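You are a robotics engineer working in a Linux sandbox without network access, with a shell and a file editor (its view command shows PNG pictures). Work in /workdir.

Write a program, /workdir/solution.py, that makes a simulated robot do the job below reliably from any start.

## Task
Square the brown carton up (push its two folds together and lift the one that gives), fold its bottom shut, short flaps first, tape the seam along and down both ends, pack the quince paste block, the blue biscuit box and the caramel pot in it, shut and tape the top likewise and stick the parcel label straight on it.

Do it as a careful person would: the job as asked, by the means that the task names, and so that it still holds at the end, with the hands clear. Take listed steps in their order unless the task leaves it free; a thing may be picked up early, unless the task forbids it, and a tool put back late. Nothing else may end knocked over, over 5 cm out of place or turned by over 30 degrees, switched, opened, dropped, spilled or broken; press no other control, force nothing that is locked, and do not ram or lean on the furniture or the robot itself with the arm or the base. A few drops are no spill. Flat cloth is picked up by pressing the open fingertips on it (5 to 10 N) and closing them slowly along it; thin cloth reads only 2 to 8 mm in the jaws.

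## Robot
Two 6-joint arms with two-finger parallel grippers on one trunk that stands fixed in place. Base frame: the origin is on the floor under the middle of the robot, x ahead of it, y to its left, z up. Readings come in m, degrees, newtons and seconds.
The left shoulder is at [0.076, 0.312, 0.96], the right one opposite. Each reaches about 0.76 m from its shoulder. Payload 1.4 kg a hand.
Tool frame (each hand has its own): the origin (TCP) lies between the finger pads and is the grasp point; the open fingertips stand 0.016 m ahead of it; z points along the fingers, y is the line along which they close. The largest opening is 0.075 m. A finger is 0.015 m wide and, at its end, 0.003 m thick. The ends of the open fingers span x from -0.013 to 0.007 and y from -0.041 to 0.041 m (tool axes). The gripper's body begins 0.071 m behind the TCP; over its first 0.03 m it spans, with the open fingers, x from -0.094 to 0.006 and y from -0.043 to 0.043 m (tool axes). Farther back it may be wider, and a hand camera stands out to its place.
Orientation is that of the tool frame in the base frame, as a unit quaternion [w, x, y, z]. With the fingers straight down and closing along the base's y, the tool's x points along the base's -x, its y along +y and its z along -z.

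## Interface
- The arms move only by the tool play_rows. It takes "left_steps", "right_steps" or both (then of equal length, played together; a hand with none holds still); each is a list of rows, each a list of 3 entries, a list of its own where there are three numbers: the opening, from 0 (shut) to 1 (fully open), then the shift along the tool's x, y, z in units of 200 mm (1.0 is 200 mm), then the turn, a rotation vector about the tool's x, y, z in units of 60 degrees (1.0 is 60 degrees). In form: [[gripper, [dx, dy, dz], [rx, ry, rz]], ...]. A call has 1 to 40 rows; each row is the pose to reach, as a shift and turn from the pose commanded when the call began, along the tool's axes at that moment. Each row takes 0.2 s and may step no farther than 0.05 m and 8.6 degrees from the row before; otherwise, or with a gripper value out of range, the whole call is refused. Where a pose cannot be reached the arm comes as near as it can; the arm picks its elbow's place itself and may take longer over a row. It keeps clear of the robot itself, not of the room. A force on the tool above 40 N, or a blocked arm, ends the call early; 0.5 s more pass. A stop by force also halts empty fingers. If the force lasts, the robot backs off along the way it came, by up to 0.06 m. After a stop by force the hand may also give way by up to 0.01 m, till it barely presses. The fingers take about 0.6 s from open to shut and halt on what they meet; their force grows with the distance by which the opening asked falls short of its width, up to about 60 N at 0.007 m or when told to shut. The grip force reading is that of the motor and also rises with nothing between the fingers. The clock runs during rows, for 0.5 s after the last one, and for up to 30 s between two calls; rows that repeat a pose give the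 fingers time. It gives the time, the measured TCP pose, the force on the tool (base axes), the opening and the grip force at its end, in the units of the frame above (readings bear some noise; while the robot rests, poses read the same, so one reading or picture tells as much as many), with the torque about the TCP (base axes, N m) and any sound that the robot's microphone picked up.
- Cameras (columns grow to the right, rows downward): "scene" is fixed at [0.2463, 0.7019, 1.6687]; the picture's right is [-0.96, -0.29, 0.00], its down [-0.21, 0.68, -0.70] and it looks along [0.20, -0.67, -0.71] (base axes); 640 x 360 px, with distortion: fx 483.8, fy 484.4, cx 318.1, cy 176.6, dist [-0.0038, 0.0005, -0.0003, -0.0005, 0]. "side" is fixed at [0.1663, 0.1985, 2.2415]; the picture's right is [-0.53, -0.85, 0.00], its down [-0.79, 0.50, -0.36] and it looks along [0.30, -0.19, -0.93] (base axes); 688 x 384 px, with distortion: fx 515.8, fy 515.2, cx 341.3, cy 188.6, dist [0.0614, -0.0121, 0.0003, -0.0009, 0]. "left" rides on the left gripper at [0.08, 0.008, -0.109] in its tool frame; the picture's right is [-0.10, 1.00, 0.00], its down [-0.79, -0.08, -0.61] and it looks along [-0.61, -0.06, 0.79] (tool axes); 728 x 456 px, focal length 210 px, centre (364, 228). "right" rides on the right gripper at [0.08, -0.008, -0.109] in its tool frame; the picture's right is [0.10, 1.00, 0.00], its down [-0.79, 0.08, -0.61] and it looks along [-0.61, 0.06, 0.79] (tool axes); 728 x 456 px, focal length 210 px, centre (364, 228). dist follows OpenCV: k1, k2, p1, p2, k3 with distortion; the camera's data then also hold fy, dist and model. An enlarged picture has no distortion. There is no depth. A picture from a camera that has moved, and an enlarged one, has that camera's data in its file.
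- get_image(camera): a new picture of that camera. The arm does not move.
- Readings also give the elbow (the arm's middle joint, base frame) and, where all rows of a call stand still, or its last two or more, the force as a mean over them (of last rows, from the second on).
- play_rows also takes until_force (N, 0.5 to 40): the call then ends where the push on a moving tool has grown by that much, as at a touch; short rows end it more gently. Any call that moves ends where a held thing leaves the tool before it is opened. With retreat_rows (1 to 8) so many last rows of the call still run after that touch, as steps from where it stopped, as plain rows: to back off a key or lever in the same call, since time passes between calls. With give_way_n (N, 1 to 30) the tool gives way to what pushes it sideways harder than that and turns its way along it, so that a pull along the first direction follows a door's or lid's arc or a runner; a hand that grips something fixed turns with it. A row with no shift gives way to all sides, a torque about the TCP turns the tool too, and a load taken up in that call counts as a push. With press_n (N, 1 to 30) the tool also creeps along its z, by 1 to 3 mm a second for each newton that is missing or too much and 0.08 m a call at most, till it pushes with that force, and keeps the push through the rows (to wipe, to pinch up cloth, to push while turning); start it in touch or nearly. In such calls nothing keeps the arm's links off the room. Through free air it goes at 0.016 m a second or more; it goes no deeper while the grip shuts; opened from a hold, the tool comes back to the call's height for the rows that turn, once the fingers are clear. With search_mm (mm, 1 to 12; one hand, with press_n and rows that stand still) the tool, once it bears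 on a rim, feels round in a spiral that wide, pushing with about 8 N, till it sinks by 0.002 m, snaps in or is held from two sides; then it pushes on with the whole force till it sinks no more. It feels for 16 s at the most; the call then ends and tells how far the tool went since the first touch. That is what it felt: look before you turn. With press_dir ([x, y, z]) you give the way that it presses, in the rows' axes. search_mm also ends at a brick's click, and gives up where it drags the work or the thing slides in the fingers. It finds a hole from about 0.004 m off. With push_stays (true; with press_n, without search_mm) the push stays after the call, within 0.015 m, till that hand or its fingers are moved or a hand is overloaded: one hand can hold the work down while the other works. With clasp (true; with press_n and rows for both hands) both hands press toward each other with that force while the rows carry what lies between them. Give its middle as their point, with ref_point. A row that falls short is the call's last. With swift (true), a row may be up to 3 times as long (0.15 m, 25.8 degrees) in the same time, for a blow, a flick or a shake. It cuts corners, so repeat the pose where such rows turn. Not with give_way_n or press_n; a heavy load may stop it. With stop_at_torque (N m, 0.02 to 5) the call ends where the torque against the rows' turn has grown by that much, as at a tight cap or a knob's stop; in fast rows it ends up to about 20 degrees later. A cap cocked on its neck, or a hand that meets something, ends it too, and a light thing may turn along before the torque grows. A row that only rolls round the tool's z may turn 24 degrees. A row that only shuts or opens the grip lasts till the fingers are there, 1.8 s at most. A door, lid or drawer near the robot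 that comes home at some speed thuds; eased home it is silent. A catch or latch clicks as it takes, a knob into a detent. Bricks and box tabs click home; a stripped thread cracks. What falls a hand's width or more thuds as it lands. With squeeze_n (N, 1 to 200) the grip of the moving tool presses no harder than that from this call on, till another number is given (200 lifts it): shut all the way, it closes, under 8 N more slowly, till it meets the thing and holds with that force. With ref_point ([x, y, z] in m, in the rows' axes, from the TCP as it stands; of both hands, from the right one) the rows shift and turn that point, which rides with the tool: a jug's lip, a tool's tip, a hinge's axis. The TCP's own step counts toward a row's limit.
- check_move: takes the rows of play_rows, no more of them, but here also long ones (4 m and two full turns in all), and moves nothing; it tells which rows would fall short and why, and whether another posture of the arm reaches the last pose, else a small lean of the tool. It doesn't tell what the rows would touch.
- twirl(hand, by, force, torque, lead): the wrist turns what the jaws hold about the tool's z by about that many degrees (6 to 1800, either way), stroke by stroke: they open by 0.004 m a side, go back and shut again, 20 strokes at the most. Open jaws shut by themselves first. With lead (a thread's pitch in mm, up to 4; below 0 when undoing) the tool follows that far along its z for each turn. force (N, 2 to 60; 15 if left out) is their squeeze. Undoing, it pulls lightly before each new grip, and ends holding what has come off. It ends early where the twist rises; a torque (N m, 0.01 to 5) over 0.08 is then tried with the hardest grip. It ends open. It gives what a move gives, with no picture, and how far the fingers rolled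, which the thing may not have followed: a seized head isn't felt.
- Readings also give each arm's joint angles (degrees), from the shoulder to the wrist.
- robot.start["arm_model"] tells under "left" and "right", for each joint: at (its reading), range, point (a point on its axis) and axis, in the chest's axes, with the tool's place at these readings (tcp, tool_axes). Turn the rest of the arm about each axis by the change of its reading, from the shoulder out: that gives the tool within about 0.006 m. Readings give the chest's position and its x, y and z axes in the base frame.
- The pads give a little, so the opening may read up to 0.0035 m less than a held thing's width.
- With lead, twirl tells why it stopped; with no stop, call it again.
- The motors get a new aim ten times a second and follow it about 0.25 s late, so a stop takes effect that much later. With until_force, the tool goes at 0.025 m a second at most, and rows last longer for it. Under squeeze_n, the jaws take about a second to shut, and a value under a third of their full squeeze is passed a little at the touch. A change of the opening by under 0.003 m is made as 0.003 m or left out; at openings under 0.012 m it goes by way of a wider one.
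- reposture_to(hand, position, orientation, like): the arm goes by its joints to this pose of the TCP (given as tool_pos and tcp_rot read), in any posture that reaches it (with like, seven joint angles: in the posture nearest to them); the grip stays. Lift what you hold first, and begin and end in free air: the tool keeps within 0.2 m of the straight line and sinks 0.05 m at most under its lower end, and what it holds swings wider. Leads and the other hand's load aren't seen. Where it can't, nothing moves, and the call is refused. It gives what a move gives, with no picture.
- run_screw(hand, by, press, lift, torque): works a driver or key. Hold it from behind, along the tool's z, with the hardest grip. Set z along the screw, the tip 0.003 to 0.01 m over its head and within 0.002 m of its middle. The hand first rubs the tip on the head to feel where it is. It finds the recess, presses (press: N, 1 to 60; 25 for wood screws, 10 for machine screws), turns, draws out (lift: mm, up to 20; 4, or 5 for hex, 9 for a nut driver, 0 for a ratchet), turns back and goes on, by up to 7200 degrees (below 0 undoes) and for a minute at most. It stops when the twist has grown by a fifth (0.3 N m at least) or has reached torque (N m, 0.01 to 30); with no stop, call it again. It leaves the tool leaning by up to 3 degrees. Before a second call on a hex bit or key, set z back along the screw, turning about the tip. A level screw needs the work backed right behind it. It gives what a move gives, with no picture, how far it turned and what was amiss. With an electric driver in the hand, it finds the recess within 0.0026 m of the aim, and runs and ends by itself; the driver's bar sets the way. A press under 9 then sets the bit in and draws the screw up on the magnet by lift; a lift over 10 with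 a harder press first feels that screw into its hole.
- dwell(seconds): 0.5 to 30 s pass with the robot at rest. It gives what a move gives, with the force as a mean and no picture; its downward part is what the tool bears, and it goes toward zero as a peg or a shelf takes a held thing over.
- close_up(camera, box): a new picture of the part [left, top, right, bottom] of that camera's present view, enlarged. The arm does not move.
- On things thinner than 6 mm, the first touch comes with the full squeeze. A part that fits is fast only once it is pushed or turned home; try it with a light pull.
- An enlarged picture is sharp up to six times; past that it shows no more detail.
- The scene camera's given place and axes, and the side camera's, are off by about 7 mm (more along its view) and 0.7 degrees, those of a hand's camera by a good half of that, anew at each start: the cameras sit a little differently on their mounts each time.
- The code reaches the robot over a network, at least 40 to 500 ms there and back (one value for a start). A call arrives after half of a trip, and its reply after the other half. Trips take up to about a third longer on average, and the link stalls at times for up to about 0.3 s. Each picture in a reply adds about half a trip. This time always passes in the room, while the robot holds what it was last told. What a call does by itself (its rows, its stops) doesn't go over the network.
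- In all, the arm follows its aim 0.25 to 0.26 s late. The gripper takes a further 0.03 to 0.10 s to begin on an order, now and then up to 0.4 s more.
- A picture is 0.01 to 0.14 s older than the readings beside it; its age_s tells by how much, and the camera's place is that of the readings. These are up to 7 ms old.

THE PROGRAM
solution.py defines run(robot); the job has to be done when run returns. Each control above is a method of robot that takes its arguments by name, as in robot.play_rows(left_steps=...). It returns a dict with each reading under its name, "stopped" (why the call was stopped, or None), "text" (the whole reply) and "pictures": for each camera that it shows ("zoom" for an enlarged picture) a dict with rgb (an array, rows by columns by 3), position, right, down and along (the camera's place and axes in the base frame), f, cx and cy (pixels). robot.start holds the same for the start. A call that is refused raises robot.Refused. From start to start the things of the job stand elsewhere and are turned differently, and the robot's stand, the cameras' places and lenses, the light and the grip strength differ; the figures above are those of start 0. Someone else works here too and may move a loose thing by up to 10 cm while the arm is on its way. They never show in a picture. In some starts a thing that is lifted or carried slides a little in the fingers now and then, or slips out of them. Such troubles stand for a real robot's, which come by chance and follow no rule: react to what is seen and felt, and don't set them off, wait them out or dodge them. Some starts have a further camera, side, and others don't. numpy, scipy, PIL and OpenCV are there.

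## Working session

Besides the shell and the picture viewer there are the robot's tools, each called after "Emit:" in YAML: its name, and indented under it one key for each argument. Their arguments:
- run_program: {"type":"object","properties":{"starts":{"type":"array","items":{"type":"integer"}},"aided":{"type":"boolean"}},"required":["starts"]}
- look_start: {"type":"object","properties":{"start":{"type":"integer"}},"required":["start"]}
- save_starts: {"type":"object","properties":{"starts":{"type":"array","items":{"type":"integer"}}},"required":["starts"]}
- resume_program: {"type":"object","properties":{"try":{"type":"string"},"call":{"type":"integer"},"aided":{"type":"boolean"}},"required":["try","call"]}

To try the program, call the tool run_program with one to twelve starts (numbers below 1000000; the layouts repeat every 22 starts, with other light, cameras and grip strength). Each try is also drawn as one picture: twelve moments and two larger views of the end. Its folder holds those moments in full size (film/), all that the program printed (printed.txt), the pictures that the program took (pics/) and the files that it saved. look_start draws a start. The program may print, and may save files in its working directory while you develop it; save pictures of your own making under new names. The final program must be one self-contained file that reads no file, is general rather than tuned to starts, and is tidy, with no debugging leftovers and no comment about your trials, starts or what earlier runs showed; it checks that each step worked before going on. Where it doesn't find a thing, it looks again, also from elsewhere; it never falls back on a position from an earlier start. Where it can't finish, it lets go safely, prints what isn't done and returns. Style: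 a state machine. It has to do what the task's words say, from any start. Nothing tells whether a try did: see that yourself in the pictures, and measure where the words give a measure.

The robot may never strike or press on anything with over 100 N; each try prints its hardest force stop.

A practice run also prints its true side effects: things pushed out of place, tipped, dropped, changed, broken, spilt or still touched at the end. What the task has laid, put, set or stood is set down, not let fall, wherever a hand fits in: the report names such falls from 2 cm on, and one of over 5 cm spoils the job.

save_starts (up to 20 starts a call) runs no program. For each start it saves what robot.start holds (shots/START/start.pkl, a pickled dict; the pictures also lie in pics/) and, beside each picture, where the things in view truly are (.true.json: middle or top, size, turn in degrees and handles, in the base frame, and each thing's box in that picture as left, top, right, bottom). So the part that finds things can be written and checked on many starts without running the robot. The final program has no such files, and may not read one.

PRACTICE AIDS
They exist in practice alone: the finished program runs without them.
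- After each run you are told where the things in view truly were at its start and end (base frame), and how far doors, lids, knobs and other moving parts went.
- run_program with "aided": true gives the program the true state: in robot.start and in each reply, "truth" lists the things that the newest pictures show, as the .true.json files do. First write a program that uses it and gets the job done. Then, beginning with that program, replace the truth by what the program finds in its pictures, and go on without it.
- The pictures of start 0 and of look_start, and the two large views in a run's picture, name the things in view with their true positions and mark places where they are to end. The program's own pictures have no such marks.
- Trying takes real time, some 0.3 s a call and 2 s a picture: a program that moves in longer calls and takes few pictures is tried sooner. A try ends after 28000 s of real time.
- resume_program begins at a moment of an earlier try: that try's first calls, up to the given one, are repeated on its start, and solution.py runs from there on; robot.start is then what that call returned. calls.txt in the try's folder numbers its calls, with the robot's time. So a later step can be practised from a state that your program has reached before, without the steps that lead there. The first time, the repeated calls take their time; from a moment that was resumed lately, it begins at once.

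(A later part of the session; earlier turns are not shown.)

```bash
cd /workdir/src; cat j_tape.py; cat x5.py; cat devtools.py; cat mk.py; cat off.py
```

```text
# ================================================================ taping

RIDING = ROLLER + CARD / 2
GUN_WAY = ((0.14, -0.042, 80), (0.122, 0.022, 78), (-0.095, 0.014, 45), (-0.127, 0.016, 45), (-0.12, -0.052, 45))
GUN_BALLS = vec((0, 0, 0, 0.03), (-0.014, 0.02, 0, 0.028), (-0.109, 0.058, 0, 0.06))


def over_seam(x, y, z, toward_heading, pitch):
    return at_point((x, y, z), aim(toward(toward_heading, pitch), -Z), STRAIGHT_EDGE)


def taping_spot(scene):
    """Where the right arm can lead the gun over the whole seam, clear of the feeder, with the carton well on the table."""
    rig, feeder = scene.rig, scene.obstacles()
    poses = [("right", gun_at(*way) @ GUN_GRIP) for way in GUN_WAY] + [("right", flap_pinch(42))]
    poses += [("left", on_left_flap(90)), ("left", over_seam(-0.055, 0, 0, -12, 50))]
    best = (-99, None)
    for spot in itertools.product(np.arange(0.39, 0.505, 0.01), np.arange(-0.23, -0.09, 0.02), range(-22, 11, 3)):
        W = rim_frame(spot, scene.legs)
        merit = min(10, 200 * (scene.support(spot) - 0.075), 400 * (clearance(W @ gun_at(*GUN_WAY[0]), GUN_BALLS, feeder) - 0.002),
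                    400 * (clearance(W @ flap_pinch(42), OPEN_HAND[-1:], [ROBOT_BODY]) - 0.04))
        for hand, T in poses:
            if merit > best[0]:
                merit = min(merit, rig.room(hand, W @ T) + (1 if hand == "right" else 4))
        best = max(best, (merit, spot), key=lambda b: b[0])
    print('   spot', fm(best[1], 2), '%.1f' % best[0])
    return vec(*best[1])


class Gun:
    """The tape gun in the right hand; moves put its roller at (x, z) over the seam, with the handle at a rise."""

    def __init__(self, scene):
        self.scene, self.rig, self.home = scene, scene.rig, scene.places[GUN]
        self.grip, self.bias, self.W = GUN_GRIP, np.zeros(3), scene.rim()

    def fetch(self):
        rig = self.rig
        S, self.grip = take(self.scene, "right", GUN, lambda place: (on_table(place), GUN_ON_TABLE @ GUN_GRIP), 0.022, 200)
        self.grip = inv(S @ GUN_ON_TABLE) @ rig.tool("right")
        rig.load["right"] = (4.5 * Z, apply(inv(self.grip), (-0.115, 0.05, 0)))
        rig.move("right", *[rig.order("right", shifted(S @ GUN_ON_TABLE @ self.grip, up * Z)) for up in (0.03, 0.1, 0.2)], step=0.02, carrying=True)

    def follow(self):
        """Sees by the handle's end how the gun has slid in the jaws."""
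        view, T = self.rig.look("right"), self.rig.tool("right") @ inv(self.grip)
        slid, votes = fit([view], lambda x: [([apply(T, HANDLE_END + x)], (RED,), (OTHER, TOP, WHITE, CARDBOARD, BLUE))],
                          np.zeros(3), (0.015, 0.003, 0.015), (50, 30, 15, 8, 4, 3))
        print(' slid', fm(1000 * slid, 1), votes, end='')
        if agreement(votes[0]) < 0.4 or slid[2] > 0.008:
            raise Trouble("the gun has slipped")
        self.grip = pose((-slid[0], 0, -min(0, slid[2]))) @ self.grip

    def order(self, x, z, rise, push=(0, 0), aside=0.0):
        T, roller = self.W @ shifted(gun_at(x, z, rise), self.bias + aside * Y) @ self.grip, inv(self.grip)[:3, 3]
        return self.rig.order("right", T, self.W[:3, :3] @ vec(push[0], 0, push[1]), roller, 1.5)

    def roller(self):
        return (inv(self.W) @ self.rig.tool("right") @ inv(self.grip))[:3, 3]

    def to(self, x, z, rise, push=(0, 0), tries=1, step=0.006, **others):
        """Moves the roller and learns from where it gets to; along a push, the carton decides where that is."""
        for _ in range(tries):
            self.rig.go({"right": self.order(x, z, rise, push), **others}, step=step, turn=3, carrying=True)
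            off = (vec(x, 0, z) - self.roller()) * (not push[0], 1, not push[1])
            print(' %.0f,%.0f' % (1000 * x, 1000 * z) + fm(1000 * self.roller()) + str(self.rig.heard.count('rip')), end='')
            self.bias = np.clip(self.bias + 0.7 * off, -0.035, 0.035)
            if np.abs(off).max() < 0.004:
                break

    def stick(self, place, direction, forces, **others):
        """Presses harder and harder till the tape is heard to rip off its roll; returns a push that is enough."""
        before = self.rig.heard.count("rip")
        for force in forces:
            self.to(*place, force * vec(*direction), **others)
            if self.rig.heard.count("rip") > before:
                return (force + 1.5) * vec(*direction)
        raise Trouble("the tape doesn't stick")

    def put_back(self):
        rig = self.rig
        P = on_table(self.home) @ GUN_ON_TABLE @ self.grip
        rig.travel(carrying=True, right=rig.order("right", shifted(P, 0.16 * Z)))
        rig.move("right", rig.order("right", shifted(P, 0.02 * Z)), step=0.02)
        rig.load["right"] = None
        rig.move("right", shifted(P, -0.002 * Z), step=0.008)
        rig.jaws(right=0.055)
        rig.move("right", shifted(P, 0.05 * Z), rig.eased("right", shifted(P, 0.16 * Z)), step=0.02)


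def hold_seam(scene, force=23):
    """Presses both long flaps shut with a left fingertip on either side of the seam."""
    rig, W = scene.rig, scene.rim()

    def holding(z, down, ahead=0.0):
        return rig.order("left", W @ over_seam(-0.055, 0, z, -12, 50), ahead * W[:3, 0] - down * Z, STRAIGHT_EDGE)
    arrive(scene, {"left": 0.066}, left=holding(0.05, 0))
    rig.go(*[{"left": holding(z, down), "width": {"left": width}} for z, down, width in
             ((0.034, 0, 0.06), (0.03, 6, 0.052), (0.022, 12, 0.044), (0.012, 16, 0.036), (0.002, force, 0.03))], step=0.008, turn=4)
    print('   hold', fm(1000 * apply(inv(W) @ rig.tool('left'), STRAIGHT_EDGE)))
    return lambda ahead, z=0.002, down=force: holding(z, down, ahead)


def lay_tape(scene, gun, holding):
    """Rolls the tape up the far wall, along the seam and down the near wall, and cuts it."""
    rig, W, end = scene.rig, scene.rim(), LONG / 2 + CARD + ROLLER
    gun.W, rig.heard = W, []

    def anchor(z, down=0.0, x=0.0, y=0.058, back=0.0):
        return rig.order("left", W @ over_seam(x, y, z, -55, 32), -down * Z - back * W[:3, 0], STRAIGHT_EDGE)

    def roll_top(*places):
        for x in places:
            gun.to(x, RIDING, np.interp(x, (-0.09, 0.04), (45, 76)), (0, -11))
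    rig.move("right", gun.order(0.15, 0.03, 64), gun.order(0.14, -0.04, 80), step=0.02)
    gun.follow()
    gun.to(0.128, -0.052, 80, tries=3)
    push = gun.stick((end, -0.052, 80), (-1, 0), (4, 7, 9, 11), left=holding(6))
    for z, tries in ((-0.05, 1), (-0.031, 2), (-0.014, 3)):
        gun.to(end, z, 80, push, tries)
    gun.to(end, -0.012, 80, (-1, 0), step=0.012, left=holding(0))
    gun.W = shifted(gun.W, np.clip(gun.roller()[0] - end, -0.01, 0.01) * W[:3, 0])
    gun.to(0.124, 0.022, 78, tries=2)
    gun.to(0.102, 0.022, 76, tries=3)
    roll_top(0.1, 0.08, 0.06, 0.045)
    rig.move("left", holding(0, down=2), holding(0, 0.03, 0), anchor(0.04, x=-0.08, y=0.09), step=0.015)
    rig.move("left", anchor(0.03), anchor(0.002), anchor(0.002, 16), width=0, step=0.015)
    gun.follow()
    roll_top(0.02, -0.01, -0.04, -0.07, -0.095)
    gun.W = shifted(gun.W, np.clip(gun.roller()[2] - RIDING, -0.008, 0.008) * Z)
    gun.bias = vec(-0.003, gun.bias[1] / 2, -0.006)
    gun.to(-0.1, 0.02, 45, step=0.012)
    gun.follow()
    gun.to(-0.129, 0.018, 45)
    gun.to(-0.126, -0.032, 44, tries=2)
    gun.to(-end + 0.002, -0.033, 44, (0.5, 0))
    push = gun.stick((-end, -0.032, 44), (1, 0), (2.5, 4, 5.5, 7, 8.5), left=anchor(0.002, 18, back=3))
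    for z, tries in ((-0.026, 2), (-0.016, 3), (-0.035, 1), (-0.05, 2)):
        gun.to(-end, z, 44, push, tries)
    for rise in (52, 58, 64, 70):
        gun.to(-end, -0.05, rise, push)
        if "snap" in rig.heard:
            break
    rig.go({"right": gun.order(-0.15, -0.04, 55), "left": anchor(0.002)}, {"right": gun.order(-0.14, 0.03, 45), "left": anchor(0.03)},
           {"left": anchor(0.06, x=-0.05, y=0.14)}, step=0.02)
    rig.move("right", gun.order(0, 0.04, 45, aside=-0.15))
def look_box(scene,tag,*exp):
    scene.home(); box_err(scene,tag,scene.see_box(vec(*exp))); mark(scene,tag)
def first(scene,k):
    fold_short_flaps(scene); fold_first_long_flap(scene); look_box(scene,'first'+k,*scene.box[:4],50,86,0,86)
def shut(scene,k):
    spot=taping_spot(scene); carry_by_flap(scene,spot,flap_pinch(scene.box[6]))
    fold_second_long_flap(scene); look_box(scene,'long'+k,*scene.box[:4],*FOLDED)
def tape(scene,k):
    rig=scene.rig
    gun=Gun(scene); gun.fetch()
    rig.travel(carrying=True,right=gun.order(0.12,0.03,50,aside=-0.15)); gun.follow()
    holding=hold_seam(scene)
    box_err(scene,'held',scene.see_box(vec(*scene.box[:4],90,90,90,90),['left'])); gun.W=scene.rim()
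    lay_tape(scene,gun,holding); print()
    gun.put_back(); look_box(scene,'taped'+k,*scene.box[:4],90,90,90,90)
def goods(scene):
    W=scene.rim()
    for n in GOODS:
        t=scene.rig.robot.th.get(TRUE_NAME[n])
        if t: print('  ',n[0],fm(1000*apply(inv(W),t['centre'])),'yaw%.0f tilt%.0f'%(t['yaw'],t['tilt']),end='')
    print()
def s_survey(scene):
    scene.survey(POSTURES); print('edge %.0f'%(1000*(0.45-scene.support((0.45,-0.1))))); clear_table(scene); scene.home(); things(scene); mark(scene,'clear')
def s_drag(scene):
    scene.see_tube(scene.tube,(0.03,0.03,10,1e-3))
    drag_flat(scene); scene.home(); tube_err(scene,'dragged',scene.see_tube(opening_spot(scene),(0.03,0.03,10,1e-3))); mark(scene,'dragged')
def s_square(scene):
    square_up(scene); scene.home(); tube_err(scene,'square',scene.see_tube(vec(*scene.tube[:3],90))); mark(scene,'square')
def s_stand(scene):
    stand_up(scene); look_box(scene,'stands',*packing_spot(scene),90,*UPRIGHT)
def s_firstB(scene): first(scene,'B')
def s_firstT(scene): first(scene,'T')
def s_shutB(scene): shut(scene,'B')
def s_tapeB(scene): tape(scene,'B')
def s_flip(scene):
    turn_over(scene); look_box(scene,'turned',*scene.box)
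def s_place(scene):
    shift_open_carton(scene,packing_spot(scene))
    look_box(scene,'placed',*scene.box)
def s_flare(scene):
    spread_long_flaps(scene); flare_short_flaps(scene); look_box(scene,'flared',*scene.box[:4],*FLARED)
def s_pack(scene):
    scene.home()
    for n in PACKING:
        if not ready(scene,n,scene.places[n]): print('restage',n,set_aside(scene,n,True))
        pack(scene,n); save_views([scene.rig.look('left')],'in_'+n[0]); goods(scene)
    look_box(scene,'packed',*scene.box)
def s_shutT(scene): shut(scene,'T')
def s_tapeT(scene): tape(scene,'T')
STEPS=[s_survey,s_drag,s_square,s_stand,s_firstB,s_shutB,s_tapeB,s_flip,s_place,s_flare,s_pack,s_firstT,s_shutT,s_tapeT]
FIRST,LAST=s_shutT,s_tapeT
def run(robot):
    scene,rig,_=begin(robot)
    try:
        for s in STEPS[STEPS.index(FIRST) if RESUME else 0:STEPS.index(LAST)+1]: s(scene)
    except Trouble as e: print('TROUBLE',e)

# ---------------------------------------------------------------- DEV ONLY
import pickle, zlib, base64, copy, traceback, time
from PIL import Image
np.set_printoptions(precision=4, suppress=True, linewidth=200)


class Spy:
    def __init__(self, robot, n):
        self._r = robot; self.n = n; self.start = robot.start; self.Refused = robot.Refused; self.last = None; self.th = {}; self.fresh = {}
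    def __getattr__(self, name):
        f = getattr(self._r, name)
        def g(**k):
            r = f(**k); self.n += 1; self.last = r; self.th.update({t['name']: t for t in r.get('truth') or []}); self.fresh.update({t['name']: t for t in r.get('truth') or []} if name in ('get_image', 'close_up') else {})
            extra = [l for l in r['text'].split('\n') if 'left the tool' not in l and not any(l.startswith(p) for p in ('t:', 'left_', 'right_', 'chest', 'taken', 'left joints allow', 'right joints allow', 'stops so far')) and 'times; it has' not in l and not l.startswith('heard: rip')]
            if extra and name not in ('check_move','reposture_to'): print('   [%d %s]' % (self.n, name), ' | '.join(extra).replace('; the commanded pose is now the measured one','')[:200])
            return r
        return g

def plain(o):
    return o
SAVED = {}
def mark(scene, name, extra=None):
    rig = scene.rig; keep = rig.robot; rig.robot = None; ov = scene.overview; rgb = ov.rgb; ov.rgb = None; ov.colours = np.zeros(ov.colours.shape, np.uint8)
    SAVED[name] = zlib.compress(pickle.dumps(dict(n=keep.n, rig=rig.__dict__, scene={k: v for k, v in scene.__dict__.items() if k not in ('rig', 'overview')}, ov=ov.__dict__, extra=extra)))
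    rig.robot = keep; ov.rgb = rgb
    pickle.dump(SAVED, open('marks.pkl', 'wb'))
    print('MARK', name, keep.n, 't', rig.now.get('t'))

def begin(robot):
    st = pickle.loads(zlib.decompress(base64.b64decode(RESUME))) if RESUME else None
    rig = Rig.__new__(Rig)
    spy = Spy(robot, st['n'] if st else 0)
    scene = Scene(rig)
    if st:
        rig.__dict__.update(st['rig']); rig.robot = spy; scene.__dict__.update(st['scene'])
        scene.overview = View.__new__(View); scene.overview.__dict__.update(st['ov'])
    else:
        rig.__init__(spy)
    return scene, rig, (st['extra'] if st else None)

def save(view, name, extra=None):
    Image.fromarray(view.rgb).save(name + '.png'); pickle.dump(dict(T=view.T, f=view.f, c=view.c, camera=view.camera, extra=extra), open(name + '.pkl', 'wb'))

def status(rig, tag='', hands=HANDS):
    out = []
    for h in hands:
        T = rig.tool(h); C = rig.cmd[h]
        out.append('%s p%s e%s %.1fd F%s o%.1f' % (h[0].upper(), fm(T[:3, 3] * 1000), fm((T[:3, 3] - C[:3, 3]) * 1000), angle_between(T, C), fm(rig.now[h+'_wrist_force']), rig.opening(h) * 1000))
    print(tag, ' | '.join(out))

def fm(v, d=0):
    return '(' + ','.join(('%.' + str(d) + 'f') % a for a in v) + ')'

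def zoom_at(rig, camera, p, half, name=None):
    z = rig.zoom(rig.look(camera), p, half)
    if name: save(z, name)
    return z

def truth(rig):
    return {t['name']: t for t in rig.now.get('truth') or []}

def true_carton(th, square=None):
    if not isinstance(th, dict): th = truth(th)
    for n in ('left', 'right', 'back'):
        t = th.get(f'brown carton {n} wall')
        if t: square = t['now'] if n != 'back' else 180 - t['now']
    if square is None: square = 90
    A, B, fl = [], [], {}
    for n, t in th.items():
        w = n.split()
        if n == 'brown carton': A.append(vec(0, 0, -0.07175)); B.append(t['centre'])
        elif n.endswith('wall'):
            m, _, o, _ = wall_frame(w[2], square); A.append(m + o * CARD / 2); B.append(t['centre'])
        elif n.endswith('flap'):
            h, _, d, _, _ = flap_frame(w[2], w[3], t['now'], square); A += [h, h + d * FLAP / 2]; B += [t['pivot'], t['centre']]; fl[w[2], w[3]] = t['now']
    A, B = np.array(A), np.array(B)
    if len(A) < 3: return None, square, fl
    R = Rotation.align_vectors(B - B.mean(0), A - A.mean(0))[0].as_matrix()
    T = pose(B.mean(0) - R @ A.mean(0), R)
    true_carton.res = np.abs(apply(T, A) - B).max()
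    return T, square, fl

def show_truth(rig, tag=''):
    T, sq, fl = true_carton(rig)
    if T is None: print(tag, 'T: ?'); return
    print(tag, 'T: sq%.1f' % sq, ' '.join('%s%s=%.0f' % (k[0][0], k[1][0], v) for k, v in sorted(fl.items()) if abs(v) > 0.9), 'p' + fm(T[:3, 3] * 1000), 'x' + fm(T[:3, 0], 2), 'y' + fm(T[:3, 1], 2))

def view_pose(rig, hand, target, direction, dist, floor=0.80):
    best = None
    for roll in range(0, 360, 10):
        for off in (0, 10, 20, 28):
            for sw in (-30, -15, 0, 15, 30):
                d = rot(X, sw) @ rot(Y, -off) @ Z
                d0 = unit(direction)
                A = aim(d0, rot(d0, roll) @ unit(np.cross(d0, vec(0.3, 0.5, 0.2))))
                R = A @ aim(d, X).T
                T = pose(vec(*target) - d0 * dist - R @ vec(0.08, 0, -0.109), R)
                low = min(apply(T, p)[2] for p in [(0, .045, .016), (0, -.045, .016), (-.094, .045, -.07), (-.094, -.045, -.07), (0.1, 0, -0.11)])
                s = min(rig.room(hand, T), 15) - abs(sw) * 0.1 - max(0, floor - low) * 2000
                if best is None or s > best[0]: best = (s, T)
    return best

PAL=np.uint8([(120,0,120),(60,90,130),(200,160,100),(255,255,255),(40,40,40),(255,0,0),(0,0,255),(255,200,0),(0,255,0)])
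TRUE_NAME={QUINCE:'quince paste block',BISCUITS:'blue biscuit box',POT:'caramel pot',GUN:'red tape gun',LABEL:'parcel label'}
def true_place(th,name):
    if name==FLAT:
        T=true_carton(th)[0]@inv(FLAT_TO_TUBE); return vec(T[0,3],T[1,3],heading(T[:3,0]))
    t=th.get(TRUE_NAME[name])
    return vec(np.nan,np.nan,np.nan) if t is None else vec(*t['centre'][:2],t['yaw']+(90 if name==LABEL else 0))
def wrap3(d,kind): return vec(d[0],d[1],wrap(d[2],kind.period))

def save_views(views, name, extra=None):
    pickle.dump(([dict(v.__dict__) for v in views], extra), open(name + '.pkl', 'wb'))
def things(scene, tag=''):
    th = scene.rig.robot.th
    print(tag, ' '.join('%s%s%s' % (n[0].upper(), fm(p * (1000, 1000, 1)), 'e' + fm(wrap3(p - true_place(th, n), KINDS[n]) * (1000, 1000, n != POT))) for n, p in scene.places.items() if n in GOODS))

def tube_err(scene, tag, share=None):
    T, sq, fl = true_carton(scene.rig.robot.fresh); F = T @ inv(FLAT_TO_TUBE)
    t = vec(F[0, 3], F[1, 3], heading(F[:3, 0]), sq)
    print(tag, 'tube', fm(scene.tube * (1000, 1000, 1, 1)), 'e', fm((scene.tube - t) * (1000, 1000, 1, 1)), 'tilt%.0f' % math.degrees(math.acos(min(1, F[2, 2]))), '' if share is None else 'a%.2f' % share)
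def true_box(th, hd):
    T, sq, fl = true_carton(th)
    end = 'top' if T[2, 0] > 0 else 'bottom'; up = T[:3, 0] * np.sign(T[2, 0])
    mid = apply(T, (0, -cosd(sq) * SHORT / 2, 0)) + up * HIGH / 2
    h = hd + wrap(heading(T[:3, 1]) - hd, 180); R = rot(Z, h)
    ang = [fl.get((max(WALLS, key=lambda w: (T[:3, :3] @ wall_frame(w, sq)[2]) @ (R @ d)), end), np.nan) for d in (-Y, X, Y, -X)]
    u = T[:3, :3] @ wall_frame('left', sq)[1]; u = R.T @ u; u = u * np.sign(u[1])
    return vec(mid[0], mid[1], h, math.degrees(math.atan2(u[1], -u[0])), *ang), mid[2], math.degrees(math.acos(min(1, up[2])))
def box_err(scene, tag, share=None):
    t, z, tilt = true_box(scene.rig.robot.fresh, scene.box[2]); k = (1000, 1000, 1, 1, 1, 1, 1, 1)
    print(tag, 'box', fm(t * k), 'e', fm((scene.box - t) * k), ('z%.0f tilt%.0f' % (1000 * z, tilt)) if tilt > 1.5 else '', '' if share is None else 'a%.2f' % share)
_views = Scene.views
def _v(self, *a, **k):
    self.rig.robot.fresh = {}
    v = _views(self, *a, **k); save_views(v, 'v%03d' % self.rig.robot.n, dict(self.rig.robot.fresh)); return v
Scene.views = _v
import zlib, sys, pickle, base64, glob, os, io
exp=sys.argv[1]; res=''
if len(sys.argv)>2:
    a=sys.argv[2].split(':'); run=glob.glob(f'/workdir/runs/{int(a[0]):03d}_'+('start'+a[1] if len(a)>1 else '*'))[0]
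    m=pickle.load(open(run+'/marks.pkl','rb'))[sys.argv[3]]
    res=base64.b64encode(m).decode()
    class U(pickle.Unpickler):
        def find_class(s,mod,name):
            try: return super().find_class(mod,name)
            except Exception: return type(name,(),{})
    print('try',os.path.basename(run),'call',U(io.BytesIO(zlib.decompress(m))).load()['n'])
os.chdir('/workdir/src')
s=''.join(open(p).read() for p in sorted(glob.glob('?_*.py')))
if exp!='final': s+=open('devtools.py').read()+f'\nRESUME={res!r}\n'+open(exp).read()
compile(s,'solution.py','exec')
open('/workdir/solution.py','w').write(s)
import os,pickle,json,glob,sys
for p in sorted(glob.glob('/workdir/src/?_*.py'))+['/workdir/src/devtools.py']: exec(compile(open(p).read(),p,'exec'))
def start(i): return pickle.load(open(f'/workdir/shots/{i}/start.pkl','rb'))
def true0(i):
    th={}
    for f in glob.glob(f'/workdir/shots/{i%22}/pics/*.true.json')+glob.glob(f'/workdir/shots/{i%22+22}/pics/*.true.json'):
        for t in json.load(open(f))['things']: th.setdefault(t['name'],t)
    return th
def rundir(n):
    a=str(n).split(':'); return glob.glob(f'/workdir/runs/{int(a[0]):03d}_'+('start'+a[1] if len(a)>1 else '*'))[0]
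def loadv(n,name):
    b=rundir(n)+'/'+name
    v=View.__new__(View); v.camera='scene'; v.__dict__.update(pickle.load(open(b+'.pkl','rb'))); v.rgb=np.array(Image.open(b+'.png').convert('RGB')); return v
def loadp(path):
    d=json.load(open(path.replace('.png','.json'))); d['rgb']=np.array(Image.open(path).convert('RGB')); return View(d,path.split('_')[-1][:-4])
def ortho(v,origin,ex,ey,xr,yr,res,grid=0.02):
    """image columns along ex, rows along -ey"""
    xs=np.arange(xr[0],xr[1],res); ys=np.arange(yr[1],yr[0],-res)
    P=np.asarray(origin)+xs[None,:,None]*ex+ys[:,None,None]*ey
    uv=v.project(P).astype('f4'); im=cv2.remap(v.rgb,uv[...,0],uv[...,1],cv2.INTER_LINEAR)
    im=np.clip((im/255.)**0.7*255*1.15,0,255).astype('u1')
    if grid:
        for g in np.arange(math.ceil(xr[0]/grid),xr[1]/grid):
            c=int(round((g*grid-xr[0])/res))
            if c<im.shape[1]: im[::5,c]=(255,255,0); cv2.putText(im,'%d'%round(g*grid*1000),(c+1,10),0,0.35,(255,255,255),1)
        for g in np.arange(math.ceil(yr[0]/grid),yr[1]/grid):
            r=int(round((yr[1]-g*grid)/res))
            if r<im.shape[0]: im[r,::5]=(255,255,0); cv2.putText(im,'%d'%round(g*grid*1000),(1,r-1),0,0.35,(255,255,255),1)
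    return im
def put(ims,cols=2,out='/tmp/m.png'):
    h=max(i.shape[0] for i in ims); w=max(i.shape[1] for i in ims)
    W=np.zeros((h*((len(ims)+cols-1)//cols),w*cols,3),'u1')
    for j,i in enumerate(ims): W[(j//cols)*h:(j//cols)*h+i.shape[0],(j%cols)*w:(j%cols)*w+i.shape[1]]=i if i.ndim==3 else i[...,None]
    Image.fromarray(W).save(out)
def mkview(d):
    v=View.__new__(View); v.__dict__.update(d); return v
def survey(n):
    V,th=pickle.load(open(rundir(n)+'/survey.pkl','rb')); return [mkview(d) for d in V],th
def line(im,v,P,col,closed=True):
    P=np.asarray(P)
    if (apply(inv(v.T),P)[:,2]>0.03).all(): cv2.polylines(im,[np.int32(np.clip(v.project(P),-3000,3000)*16)],closed,col,1,cv2.LINE_AA,4)
def draw_truth(v,th):
    im=v.rgb.copy()
    for n,t in th.items():
        if 'carton' in n or 'size' not in t or 'gun' in n or 'feeder' in n: continue
        s=vec(*t['size'])/2; R=rot(Z,t['yaw']); c=np.array(t['centre'])
        line(im,v,[c+R@(s*(a,b,1)) for a,b in ((1,1),(1,-1),(-1,-1),(-1,1))],(0,255,0))
    C,sq,fl=true_carton(th)
    for w,e in FLAPS:
        if w in ('back','left') or sq>20:
            h,a,d,n,wd=flap_frame(w,e,fl.get((w,e),0),sq); line(im,v,apply(C,[h+a*wd/2,h+a*wd/2+d*FLAP,h-a*wd/2+d*FLAP,h-a*wd/2]),(255,255,0))
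    return im
def state(n,markname):
    st=pickle.loads(zlib.decompress(pickle.load(open(rundir(n)+'/marks.pkl','rb'))[markname]))
    rig=Rig.__new__(Rig); rig.__dict__.update(st['rig']); scene=Scene(rig); scene.__dict__.update(st['scene']); scene.overview=mkview(st['ov'])
    s0=start(0); rig.seat={h:inv(forward(h,np.delete(s0[h+'_joint angles'],2)))@View(s0['pictures'][h],h).T for h in HANDS}
    return scene,rig
def rebuild(rig,path,camera=None):
    v=loadp(path); cam=v.camera=camera or v.camera; zoomed='zoom' in path
    if cam in HANDS:
        v.seat=rig.seat[cam]; v.joints=inverse(cam,v.T@inv(v.seat)); v.T=rig.true_pose(cam,v.joints)@rig.mount[cam]@v.seat
    else: v.T=rig.mount[cam]@v.seat
    v.colours,_=colours_of(v,rig.table_tone.get(cam) if zoomed else None); return v
def pics(n,cam): return sorted(glob.glob(f'{rundir(n)}/pics/*_{cam}.png'))
def drawn(v,bodies,cls=False):
    im=PAL[v.colours].copy() if cls else v.rgb.copy(); o=outline(v,v.T,bodies)
    if o:
        for p in o[3]: cv2.circle(im,tuple(np.int32(np.round(p))),1,(0,255,0),-1)
    return im
```

```bash
cd /workdir/src; cat c_models.py d_vision.py e_survey.py f_scene.py
```

```text
# ================================================================ the things

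TABLE = 0.74
OTHER, TOP, CARDBOARD, WHITE, DARK, RED, BLUE, AMBER, UNSEEN = range(9)   # colours; TOP is the table's


def on_table(x):
    return placed(x[0], x[1], TABLE, x[2])


def prism(outline, low, high):
    return np.array([(x, y, z) for z in (low, high) for x, y in outline])


def oblong(length, width, x=0.0, y=0.0):
    return [(x + a * length / 2, y + b * width / 2) for a, b in ((1, 1), (-1, 1), (-1, -1), (1, -1))]


def disc(radius, x=0.0, y=0.0):
    return [(x + radius * cosd(a), y + radius * sind(a)) for a in range(0, 360, 18)]


class Kind:
    """What a thing looks like: convex bodies over its place on the table, its colours, and the one that tells it."""

    def __init__(self, bodies, colours, telling, period, around=(TOP,)):
        self.bodies, self.colours, self.telling, self.period, self.around = bodies, colours, telling, period, around
        self.size = np.ptp(np.concatenate(bodies), axis=0)

    def at(self, T):
        return [apply(T, body) for body in self.bodies], self.colours, self.around


QUINCE, BISCUITS, POT, GUN, LABEL, FLAT = "quince paste block", "biscuit box", "caramel pot", "tape gun", "label", "flat carton"
GOODS = (QUINCE, BISCUITS, POT)
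KINDS = {
    QUINCE: Kind([prism(oblong(0.099, 0.051), 0.001, 0.035)], (RED, WHITE, CARDBOARD), RED, 180),
    BISCUITS: Kind([prism(oblong(0.110, 0.050), 0, 0.042)], (BLUE, WHITE), BLUE, 180),
    POT: Kind([prism(disc(0.0262), 0, 0.048)], (WHITE, AMBER, CARDBOARD, RED, OTHER), WHITE, 10),
    GUN: Kind([prism(oblong(0.125, 0.022, -0.091, -0.017), 0.014, 0.044), prism(disc(0.055, 0.0325, 0.0075), 0.004, 0.054)], (RED, AMBER), RED, 360),
    LABEL: Kind([prism(oblong(0.114, 0.076), 0.0748, 0.075)], (WHITE,), WHITE, 180, (TOP, DARK)),
}

# The carton's frame lies in the middle of the squared tube: x from bottom to top, y from the right wall
# to the left one, z from the front wall, which lies on the table at first, to the back wall.

LONG, SHORT, HIGH, CARD = 0.21, 0.14, 0.101, 0.0035
FLAP, SLOT = 0.071, 0.004
WALLS = ("front", "left", "back", "right")
FLAPS = [(wall, end) for end in ("bottom", "top") for wall in WALLS]
BOX_CORNERS = np.array(list(itertools.product((-0.5, 0.5), repeat=3)))


def wall_frame(wall, square=90.0):
    """Middle of a wall's inner face, its direction round the tube, its outward normal and its length."""
    up, foot = vec(0, -cosd(square), sind(square)), vec(0, 0, -SHORT / 2)
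    if wall in ("front", "back"):
        return (foot, Y, -Z, LONG) if wall == "front" else (foot + SHORT * up, Y, Z, LONG)
    s = 1 if wall == "left" else -1
    return foot + s * LONG / 2 * Y + SHORT / 2 * up, up, s * vec(0, sind(square), cosd(square)), SHORT


def flap_frame(wall, end, angle, square=90.0):
    """Middle of a flap's hinge, the hinge's direction, the way to its edge, its outer normal and its width."""
    middle, along, out, length = wall_frame(wall, square)
    axis = X if end == "top" else -X
    hinge = middle + out * CARD / 2 + axis * (HIGH / 2 - (0 if length == LONG else 0.004))
    c, s = cosd(angle), sind(angle)
    return hinge, along, c * axis - s * out, c * out + s * axis, length - 2 * SLOT


def panels(T, square, flaps):
    """The corners of the four walls and the eight flaps."""
    boards = []
    for wall in WALLS:
        middle, along, out, length = wall_frame(wall, square)
        boards.append(middle + out * CARD / 2 + BOX_CORNERS @ [length * along, (HIGH - (0 if length == LONG else 0.008)) * X, CARD * out])
    for wall, end in FLAPS:
        hinge, along, way, normal, width = flap_frame(wall, end, flaps.get((wall, end), 0.0), square)
        boards.append(hinge + way * FLAP / 2 + BOX_CORNERS @ [width * along, FLAP * way, CARD * normal])
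    return list(apply(T, np.array(boards)))


FLAT_TO_TUBE = pose((0, SHORT / 2, SHORT / 2 + CARD))
KINDS[FLAT] = Kind(panels(FLAT_TO_TUBE, 2.0, {}), (CARDBOARD,), CARDBOARD, 180)


def lying(x):
    """The boards of the tube that lies at (x, y, yaw) with its corner at an angle."""
    return panels(on_table(x) @ FLAT_TO_TUBE, x[3], {})


def rim_frame(x, legs):
    """The middle of the standing carton's rim, with x along the seam; with legs it stands on open flaps."""
    return placed(x[0], x[1], TABLE + HIGH + (FLAP if legs else CARD / 2), x[2])


def standing(x, legs):
    """The boards of the carton that stands at (x, y, heading), then its corner's angle and its four upper flaps'."""
    tube = pose((cosd(x[3]) * SHORT / 2, 0, -HIGH / 2), np.column_stack([Z, X, Y]))
    flaps = {(wall, "top"): angle for wall, angle in zip(WALLS, x[4:])}
    flaps.update({(wall, "bottom"): 0.0 if legs else 90.0 for wall in WALLS})
    return panels(rim_frame(x, legs) @ tube, x[3], flaps)


# The gun's own frame lies in the middle of the roller: x from the handle to the roller, y toward the blade.

ROLLER = 0.012
GUN_ON_TABLE = pose((0.1415, -0.0505, 0.029))
GUN_GRIP = pose((-0.2, 0.0335, 0), aim(rot(Y, -28) @ -Z, -X))
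HANDLE_END = np.array([vec(-0.274, 0.0325, 0) + np.multiply(corner, vec(0.0185, 0.006, 0.013) + 0.0054 * unit(way))
                       for corner in itertools.product((-1, 1), repeat=3) for way in itertools.product((0, 1), repeat=3) if any(way)])


def gun_at(x, z, rise):
    """The gun upright over the seam, in the rim frame; its handle rises from the way to the near end."""
    handle = sind(rise) * Z - cosd(rise) * X
    return pose((x, 0, z), np.column_stack([-handle, cross(Y, handle), -Y]))



# ---- clearances


def hand_balls(width):
    """The gripper and its camera as balls (x, y, z, radius) in the tool frame."""
    balls = []
    for z in (0.013, 0.005, -0.006, -0.02, -0.038, -0.06):
        depth = (TIP[2] - z) / 0.087
        r = 0.002 + 0.009 * depth
        for x in np.linspace(0.006 - r, r - 0.011 - 0.081 * depth, 2 + int(4 * depth)):
            balls += [(x, s * (width / 2 + r), z, r) for s in (-1, 1)]
    balls += [(x, y, -0.087, 0.017) for x in np.linspace(-0.08, -0.008, 4) for y in (-0.03, 0, 0.03)]
    balls += [(x, 0, -0.12, 0.007) for x in np.linspace(0, 0.06, 5)]
    return np.array(balls + [(-0.044, 0, -0.125, 0.034), (-0.044, 0, -0.166, 0.04), (0.08, 0, -0.112, 0.016)])


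OPEN_HAND, SHUT_HAND = hand_balls(0.075), hand_balls(0.0)


def block(T, middle, size):
    """An obstacle: the map into its own frame and its half sizes."""
    return inv(T @ pose(middle)), vec(*size) / 2


TABLE_TOP = block(np.eye(4), (0, 0, TABLE - 0.1), (3, 3, 0.2))
ROBOT_BODY = block(np.eye(4), (0, 0, 0.44), (0.33, 1.2, 0.88))


def clearance(T, balls, blocks):
    """The least gap between the balls of a thing at T and the blocks."""
    gaps = [1.0]
    for into, half in blocks:
        d = np.abs(apply(into @ T, balls[:, :3])) - half
        gaps.append((np.linalg.norm(np.maximum(d, 0), axis=1) + np.minimum(d.max(1), 0) - balls[:, 3]).min())
    return min(gaps)

# ================================================================ seeing


def colours_of(view, table=None):
    """Names the colour of each pixel, judged against the table's; returns that too."""
    log = np.log(cv2.GaussianBlur(view.rgb.astype(np.float32), (0, 0), 0.7) + 6)
    tone = np.dstack([log[..., 0] - log[..., 2], log[..., 0] - log[..., 1], log.mean(2)])
    lit = tone[::3, ::3][tone[::3, ::3, 2] > 3.6]
    if table is None and len(lit):
        table = np.median(lit[lit[:, 0] < np.percentile(lit[:, 0], 4) + 0.12], axis=0)
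    warm, red, light = np.moveaxis(tone - table, 2, 0)
    bare = np.float32((np.abs(warm) < 0.1) & (light > -1.1))[::4, ::4]
    shade = cv2.GaussianBlur(bare * light[::4, ::4], (0, 0), 8) / (cv2.GaussianBlur(bare, (0, 0), 8) + 0.02)
    shade = np.minimum(cv2.resize(shade, light.shape[::-1]), 0)
    colours = np.select(
        [red > 0.5 + 0.28 * warm, (warm > 1.12) & (red < 0.5 * warm), (warm > 0.56) & (red < 0.51 * warm), warm > 0.56,
         warm < -0.2, (warm > 0.12) & (light > 0.08 + 1.2 * shade), warm < 0.12 - 0.17 * np.clip(light, -0.7, 0)],
        [RED, AMBER, CARDBOARD, OTHER, BLUE, WHITE, TOP], DARK).astype(np.uint8)
    colours[light < -1.25] = DARK
    return colours, table


def colour_at(view, uv):
    uv = np.asarray(uv, np.float32)
    return cv2.remap(view.colours, uv[..., 0], uv[..., 1], cv2.INTER_NEAREST, borderValue=UNSEEN)


def among(found, colours):
    table = np.zeros(UNSEEN + 1, bool)
    table[list(colours)] = True
    return table[found]


def outline(view, T, bodies, spacing=5.0):
    """Points on the bodies' common outline as (corner, corner, share between them), their pixels and outward normals."""
    corners = np.concatenate(bodies)
    local = apply(inv(T), corners)
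    if local[:, 2].min() < 0.015:
        return None
    uv = local[:, :2] / local[:, 2:] * view.f + view.c
    height, width = view.colours.shape
    cover, edges, first = np.zeros((height, width), np.uint8), [], 0
    for body in bodies:
        hull = first + cv2.convexHull(uv[first:first + len(body)].astype(np.float32), returnPoints=False).ravel()
        cv2.fillConvexPoly(cover, np.int32(np.clip(uv[hull], -2e4, 2e4) * 8), 1, shift=3)
        edges.append(np.column_stack([hull, np.roll(hull, -1)]))
        first += len(body)
    edges = np.concatenate(edges)
    run = uv[edges[:, 1]] - uv[edges[:, 0]]
    length = np.linalg.norm(run, axis=1) + 1e-9
    count = np.minimum(np.round(length / spacing), 80).astype(int)
    which = np.repeat(np.arange(len(edges)), count)
    share = (np.arange(len(which)) - np.repeat(np.cumsum(count) - count, count) + 0.5) / count[which]
    a, b = edges[which].T
    points = local[a] + share[:, None] * (local[b] - local[a])
    at, normal = points[:, :2] / points[:, 2:] * view.f + view.c, (run[:, ::-1] * (1, -1) / length[:, None])[which]
    beside = np.int32(np.round(at + 2.5 * normal))
    free = (beside > 3).all(1) & (beside < (width - 4, height - 4)).all(1)
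    free[free] = cover[beside[free, 1], beside[free, 0]] == 0
    return (a[free], b[free], share[free], at[free], normal[free]) if free.any() else None


def edge_near(view, at, normal, radius, inner, outer):
    """How far along each normal the colour changes from inner to outer (nan if it doesn't), and where it speaks against an edge."""
    reach = np.arange(-radius - 3, radius + 4)
    line = (at[:, None] + reach[:, None] * normal[:, None]).astype(np.float32)
    found = colour_at(view, line)
    inside, outside = among(found, inner), among(found, outer)
    tone = cv2.remap(view.rgb, line[..., 0], line[..., 1], cv2.INTER_LINEAR).astype(np.float32)
    change = np.linalg.norm(tone[:, 2:] - tone[:, :-2], axis=2)
    gate = (inside[:, :-6] | inside[:, 1:-5]) & (outside[:, 6:] | outside[:, 5:-1])
    best = np.argmax(gate * change[:, 2:-2] / (1 + np.abs(reach[3:-3]) / radius), axis=1)
    rows = np.arange(len(at))
    before, peak, after = (change[rows, best + k] for k in (1, 2, 3))
    shift = best - radius + np.clip((after - before) / np.maximum(2 * (2 * peak - before - after), 1e-3), -1, 1)
    middle = radius + 3
    against = (found[:, middle - 3] == TOP) & (found[:, middle + 3] == TOP) | inside[:, middle - 3] & inside[:, middle + 3]
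    return np.where(gate[rows, best], shift, np.nan), against


def fit(views, model, start, spread, radii=(12, 6, 3, 3), places=None, likely=None):
    """The parameters that lay the model's outlines on the pictures' edges.

    model(x) lists things as (bodies, own colours, colours around); places(x), if given, the cameras' poses.
    Also returns, for each thing, how many outline points agree with the pictures and how many speak against them."""
    x, spread = np.array(start, float), np.asarray(spread, float)
    places = places or (lambda x: [view.T for view in views])
    f, c = np.array([view.f for view in views]), np.array([view.c for view in views])
    for radius in radii:
        marks, first, things, cameras = [], 0, model(x), places(x)
        votes = np.zeros((len(things), 2))
        for k, (bodies, inner, outer) in enumerate(things):
            for i, view in enumerate(views):
                points = outline(view, cameras[i], bodies)
                if points:
                    a, b, share, at, normal = points
                    shift, against = edge_near(view, at, normal, radius, inner, outer)
                    agree = np.abs(shift) < 2
                    votes[k] += agree.sum(), (against & ~agree).sum()
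                    marks.append(np.column_stack([a + first, b + first, np.full(len(a), i), share, at + shift[:, None] * normal, normal]))
            first += sum(map(len, bodies))
        marks = np.concatenate(marks or [np.zeros((0, 8))])
        marks = marks[~np.isnan(marks[:, 4])]
        if len(marks) < 8:
            break
        a, b, i = marks[:, :3].astype(int).T

        def misfit(x):
            corners, T = np.concatenate([body for thing in model(x) for body in thing[0]]), np.array(places(x))[i]
            local = np.einsum("nji,nj->ni", T[:, :3, :3], corners[a] + marks[:, 3:4] * (corners[b] - corners[a]) - T[:, :3, 3])
            return ((local[:, :2] / local[:, 2:] * f[i] + c[i] - marks[:, 4:6]) * marks[:, 6:]).sum(1)

        off = misfit(x)
        slope = np.column_stack([(misfit(x + 0.01 * spread * e) - off) / 0.01 for e in np.eye(len(x))])
        step, hold = np.zeros(len(x)), 2.0 * radius
        for scale in np.geomspace(radius, radius / 5, 8):
            weight = 1 / (1 + ((off + slope @ step) / scale) ** 2)
            step = np.linalg.solve(slope.T * weight @ slope + hold * np.eye(len(x)), -slope.T @ (weight * off) - hold * (x - (start if likely is None else likely)) / spread)
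        x = x + step * spread
    return x, votes


# ---- top views

CELL = 0.004
GRID = np.dstack(np.meshgrid(np.arange(0.2, 1.0, CELL), np.arange(-0.9, 0.62, CELL), indexing="ij"))


def top_view(views, z):
    """For each colour, the share of the views that show it at each cell of a level; hands in the way don't count."""
    points = np.dstack([GRID, np.full(GRID.shape[:2], z)])
    counts = np.zeros((UNSEEN + 1,) + GRID.shape[:2], np.float32)
    for view in views:
        found = colour_at(view, view.project(points))
        counts += found == np.arange(UNSEEN + 1)[:, None, None]
    return counts / (counts[:UNSEEN].sum(0) - 0.7 * counts[DARK] + 0.3)


def stamp(kind, yaw, grown=0):
    half = int(np.abs(np.concatenate(kind.bodies)[:, :2]).max() * 1.3 / CELL) + 8
    mask = np.zeros((2 * half + 1, 2 * half + 1), np.uint8)
    for body in kind.bodies:
        cv2.fillConvexPoly(mask, cv2.convexHull(np.int32(((body @ rot(Z, yaw).T)[:, 1::-1] / CELL + half) * 8)), 1, shift=3)
    return cv2.dilate(mask, np.ones((2 * grown + 1,) * 2, np.uint8)).astype(np.float32)


def candidates(views, kind, count=3):
    """The likeliest places of a thing on the table, as (x, y, yaw)."""
    high = np.concatenate(kind.bodies)[:, 2].max()
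    low, top = top_view(views, TABLE + max(0.008, high - 0.036)), top_view(views, TABLE + high - 0.003)
    own = top[list(kind.colours)].sum(0)
    inside = own + low[kind.telling] + top[WHITE] * (WHITE in kind.colours)
    scores, yaws = [], np.arange(0, kind.period, 10.0) - kind.period // 20 * 10
    for yaw in yaws:
        core = stamp(kind, yaw)
        ring = stamp(kind, yaw, 5) - stamp(kind, yaw, 2)
        scores.append(cv2.filter2D(inside, -1, core / core.sum()) - 1.5 * cv2.filter2D(own, -1, ring / ring.sum()))
    turn, score, found = np.argmax(scores, axis=0), np.max(scores, axis=0), []
    for _ in range(count):
        cell = np.unravel_index(np.argmax(score), score.shape)
        found.append(vec(*GRID[cell], yaws[turn[cell]]))
        score[np.linalg.norm(GRID - GRID[cell], axis=2) < 0.04] = -9
    return found

def agreement(votes):
    return votes[0] / (votes[0] + votes[1] + 12.0)


def refine(views, name, guess, radii=(12, 6, 3, 3)):
    """A thing's place near a guess, and how well the pictures agree with it."""
    kind = KINDS[name]
    x, votes = fit(views, lambda x: [kind.at(on_table(x))], guess, (0.02, 0.02, 15 if kind.period > 10 else 1e-3), radii)
    return x, agreement(votes[0]), votes[0][0]


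def find(views, name, taken=()):
    """A thing's place as (x, y, yaw), or None."""
    tries = [refine(views, name, guess) for guess in candidates(views, KINDS[name], 4)]
    tries = [t for t in tries if all(norm(t[0][:2] - other[:2]) > 0.04 for other in taken)]
    x, share, _ = max(tries, key=lambda t: t[1], default=(None, 0, 0))
    return x if share > 0.6 else None


# ================================================================ calibration
# The joints stand some degrees off their readings. Things of known size, seen from several
# postures, fit all pictures only with the right offsets, which gives these and the cameras' true places.

POSTURES = np.array([(-3, -12, 104, 57, 81, -15), (29, -7, 110, 59, 90, -56), (40, -12, 134, 26, 128, 45), (14, 38, 63, 64, 89, -20),
                     (9, 27, 62, 55, 72, 35), (-13, 40, 48, 70, 55, -35), (-30, -2, 110, 60, 52, 20), (-3, -8, 89, 51, 68, -75),
                     (7, -28, 102, 61, 80, -5), (25, 5, 80, 62, 105, 70)], float)


class Calibration:
    """Fits the joints' offsets, the arms' feet and the cameras' mounts to a set of views."""

    def __init__(self, views):
        self.views = views
        self.cameras = sorted({view.camera for view in views})
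        self.sagged = [None if view.joints is None else view.joints + sag(view.camera, view.joints) for view in views]
        self.seat = {view.camera: view.seat for view in views}
        self.spread = np.concatenate([vec(0.7, 0.5, 0.6, 3, 2.5, 2.5)] * 2 + [vec(15, 8, 6, 15, 8, 6)] +
                                     [vec(2, 2, 3.5, 0.25, 0.25, 0.25) * (1 if c in HANDS else 1.7) for c in self.cameras])
        self.x = np.zeros(len(self.spread))

    def unpack(self, x):
        x = x[:len(self.spread)].reshape(-1, 6)
        mount = {c: self.seat[c] @ pose(d[:3] / 1000, spin(d[3:])) @ inv(self.seat[c]) for c, d in zip(self.cameras, x[3:])}
        return dict(zip(HANDS, x[:2])), dict(zip(HANDS, x[2].reshape(2, 3) / 1000)), mount

    def places(self, x):
        offset, shift, mount = self.unpack(x)
        return [(np.eye(4) if q is None else shifted(forward(v.camera, q + offset[v.camera]), shift[v.camera])) @ mount[v.camera] @ v.seat
                for v, q in zip(self.views, self.sagged)]

    def improve(self, things, radii):
        """Refits everything to the things, {name: place}; returns their new places and the agreement."""
        n = len(self.spread)

        def model(x):
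            return [KINDS[name].at(on_table(p)) for name, p in zip(things, x[n:].reshape(-1, 3))]
        spread = np.concatenate([self.spread] + [(0.05, 0.05, 10 if KINDS[name].period > 10 else 1e-3) for name in things])
        x, votes = fit(self.views, model, np.concatenate([self.x, *things.values()]), spread, radii, self.places, np.r_[np.zeros(n), np.ravel(list(things.values()))])
        self.x = x[:n]
        for view, T in zip(self.views, self.places(x)):
            view.T = T
        return dict(zip(things, x[n:].reshape(-1, 3))), agreement(votes.sum(0))



def calibrate(rig, postures):
    """Looks round from the postures and corrects the rig; returns the views and the places of the things in them."""
    views = []
    for i, q in enumerate(postures):
        rig.travel({h: 0 for h in HANDS}, **{h: rig.true_pose(h, q) for h in HANDS})
        views += [rig.look(camera) for camera in rig.cameras if camera in HANDS or i % 6 == 0]
    for guess in candidates([view for view in views if view.joints is None], KINDS[FLAT]):
        calibration = Calibration(views)
        places, share = calibration.improve({FLAT: guess}, (40, 30, 20, 10, 5, 3))
        if share > 0.7:
            break
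    else:
        raise Trouble("the flat carton is not to be seen")
    for name in (LABEL, GUN, BISCUITS, QUINCE, POT):
        place = find(views, name, places.values())
        if place is not None:
            places[name] = place
    places, _ = calibration.improve(places, (6, 3, 3))
    rig.offset, rig.shift, rig.mount = calibration.unpack(calibration.x)
    rig.cmd = {h: rig.true_pose(h, inverse(h, rig.sent[h])) for h in HANDS}
    return views, places


# ================================================================ what is known of the table

HOME = {"left": vec(-8, -20, 109, 57, 63, -14), "right": vec(-24, -24, 104, 63, 58, -30)}
UPRIGHT, FLARED = (0, 0, 0, 0), (0, -34, 0, -34)


class Scene:
    """The places of the things and the carton's state, as last seen."""

    def __init__(self, rig):
        self.rig, self.places, self.overview, self.edges = rig, {}, None, None
        self.tube = None                      # the lying carton: x, y, yaw, corner
        self.box, self.legs = None, True      # the standing one: x, y, heading, corner, four flaps

    def survey(self, postures):
        views, self.places = calibrate(self.rig, postures)
        self.overview = next(view for view in views if view.camera == "scene")
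        flat = self.places.pop(FLAT)
        self.tube = vec(flat[0], flat[1], wrap(flat[2], 180), 2.0)
        bare = cv2.morphologyEx(np.uint8(top_view(views, TABLE)[TOP] > 0.5), cv2.MORPH_OPEN, np.ones((5, 5)))
        _, parts, sizes, _ = cv2.connectedComponentsWithStats(bare)
        cells = GRID[parts == 1 + np.argmax(sizes[1:, cv2.CC_STAT_AREA])]
        self.edges = cv2.convexHull(cells.astype(np.float32))

    def support(self, point):
        """How far a point lies inside the table's edge."""
        return cv2.pointPolygonTest(self.edges, (float(point[0]), float(point[1])), True)

    def home(self, *hands):
        self.rig.travel(**{h: self.rig.true_pose(h, HOME[h]) for h in hands or HANDS})

    def views(self, point, radius, hands=HANDS):
        return [self.rig.zoom(self.overview, point, radius)] + [self.rig.look(h) for h in hands]

    # ---- loose things

    def see(self, name, views):
        """Updates a thing's place from the views; tells whether it was found."""
        others = [place for other, place in self.places.items() if other != name]
        place, share = refine(views, name, self.places[name])[:2] if name in self.places else (None, 0)
        if share < 0.55:
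            place = find(views, name, others)
        if place is not None:
            self.places[name] = place
        return place is not None

    def seek(self, name):
        """Looks for a thing with all cameras, from one posture after another."""
        self.home()
        views = []
        for q in [None, *POSTURES[[6, 0, 3, 5, 4]]]:
            if q is not None:
                self.rig.travel(**{h: self.rig.true_pose(h, q) for h in HANDS})
            views += [self.rig.look(camera) for camera in self.rig.cameras]
            if self.see(name, views):
                return self.home()
        self.home()
        raise Trouble(f"the {name} is not to be seen")

    def obstacles(self, but=None):
        blocks = []
        for name, place in self.places.items():
            T, corners = on_table(place), np.concatenate(KINDS[name].bodies)
            if name == LABEL:
                T = on_table((*place[:2], wrap(place[2], 180)))
                blocks.append(block(T, (0.026, 0, 0.037), (0.122, 0.12, 0.075)))
            if name != but:
                blocks.append(block(T, (corners.min(0) + corners.max(0)) / 2, KINDS[name].size))
        return blocks

    # ---- the carton

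    def see_tube(self, expected, spread=(0.02, 0.02, 8, 10), hands=HANDS):
        views = self.views(apply(on_table(expected), (0, 0, 0.05)), 0.22, hands)
        self.tube, votes = fit(views, lambda x: [(lying(x), (CARDBOARD,), (TOP,))], expected, spread, (30, 15, 8, 4, 3))
        return agreement(votes[0])

    def see_box(self, expected, hands=HANDS):
        views = self.views(rim_frame(expected, self.legs)[:3, 3] - 0.04 * Z, 0.19, hands)
        self.box, votes = fit(views, lambda x: [(standing(x, self.legs), (CARDBOARD,), (TOP, WHITE))], expected,
                              (0.02, 0.02, 8, 3, 8, 8, 8, 8), (30, 15, 8, 4, 3))
        return agreement(votes[0])

    def confirm_box(self, hands):
        """Makes sure, while these hands are on their way to it, that the carton stands where it was seen."""
        known = self.box
        share = self.see_box(known, hands)
        seen, self.box = self.box, known
        print('   confirm', fm((seen - known)[:3] * (1000, 1000, 1)), '%.2f' % share)
        if norm((seen - known)[:2]) > 0.012 or abs(seen[2] - known[2]) > 6:
            raise Trouble("the carton has moved")

    def rim(self):
        return rim_frame(self.box, self.legs)
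```

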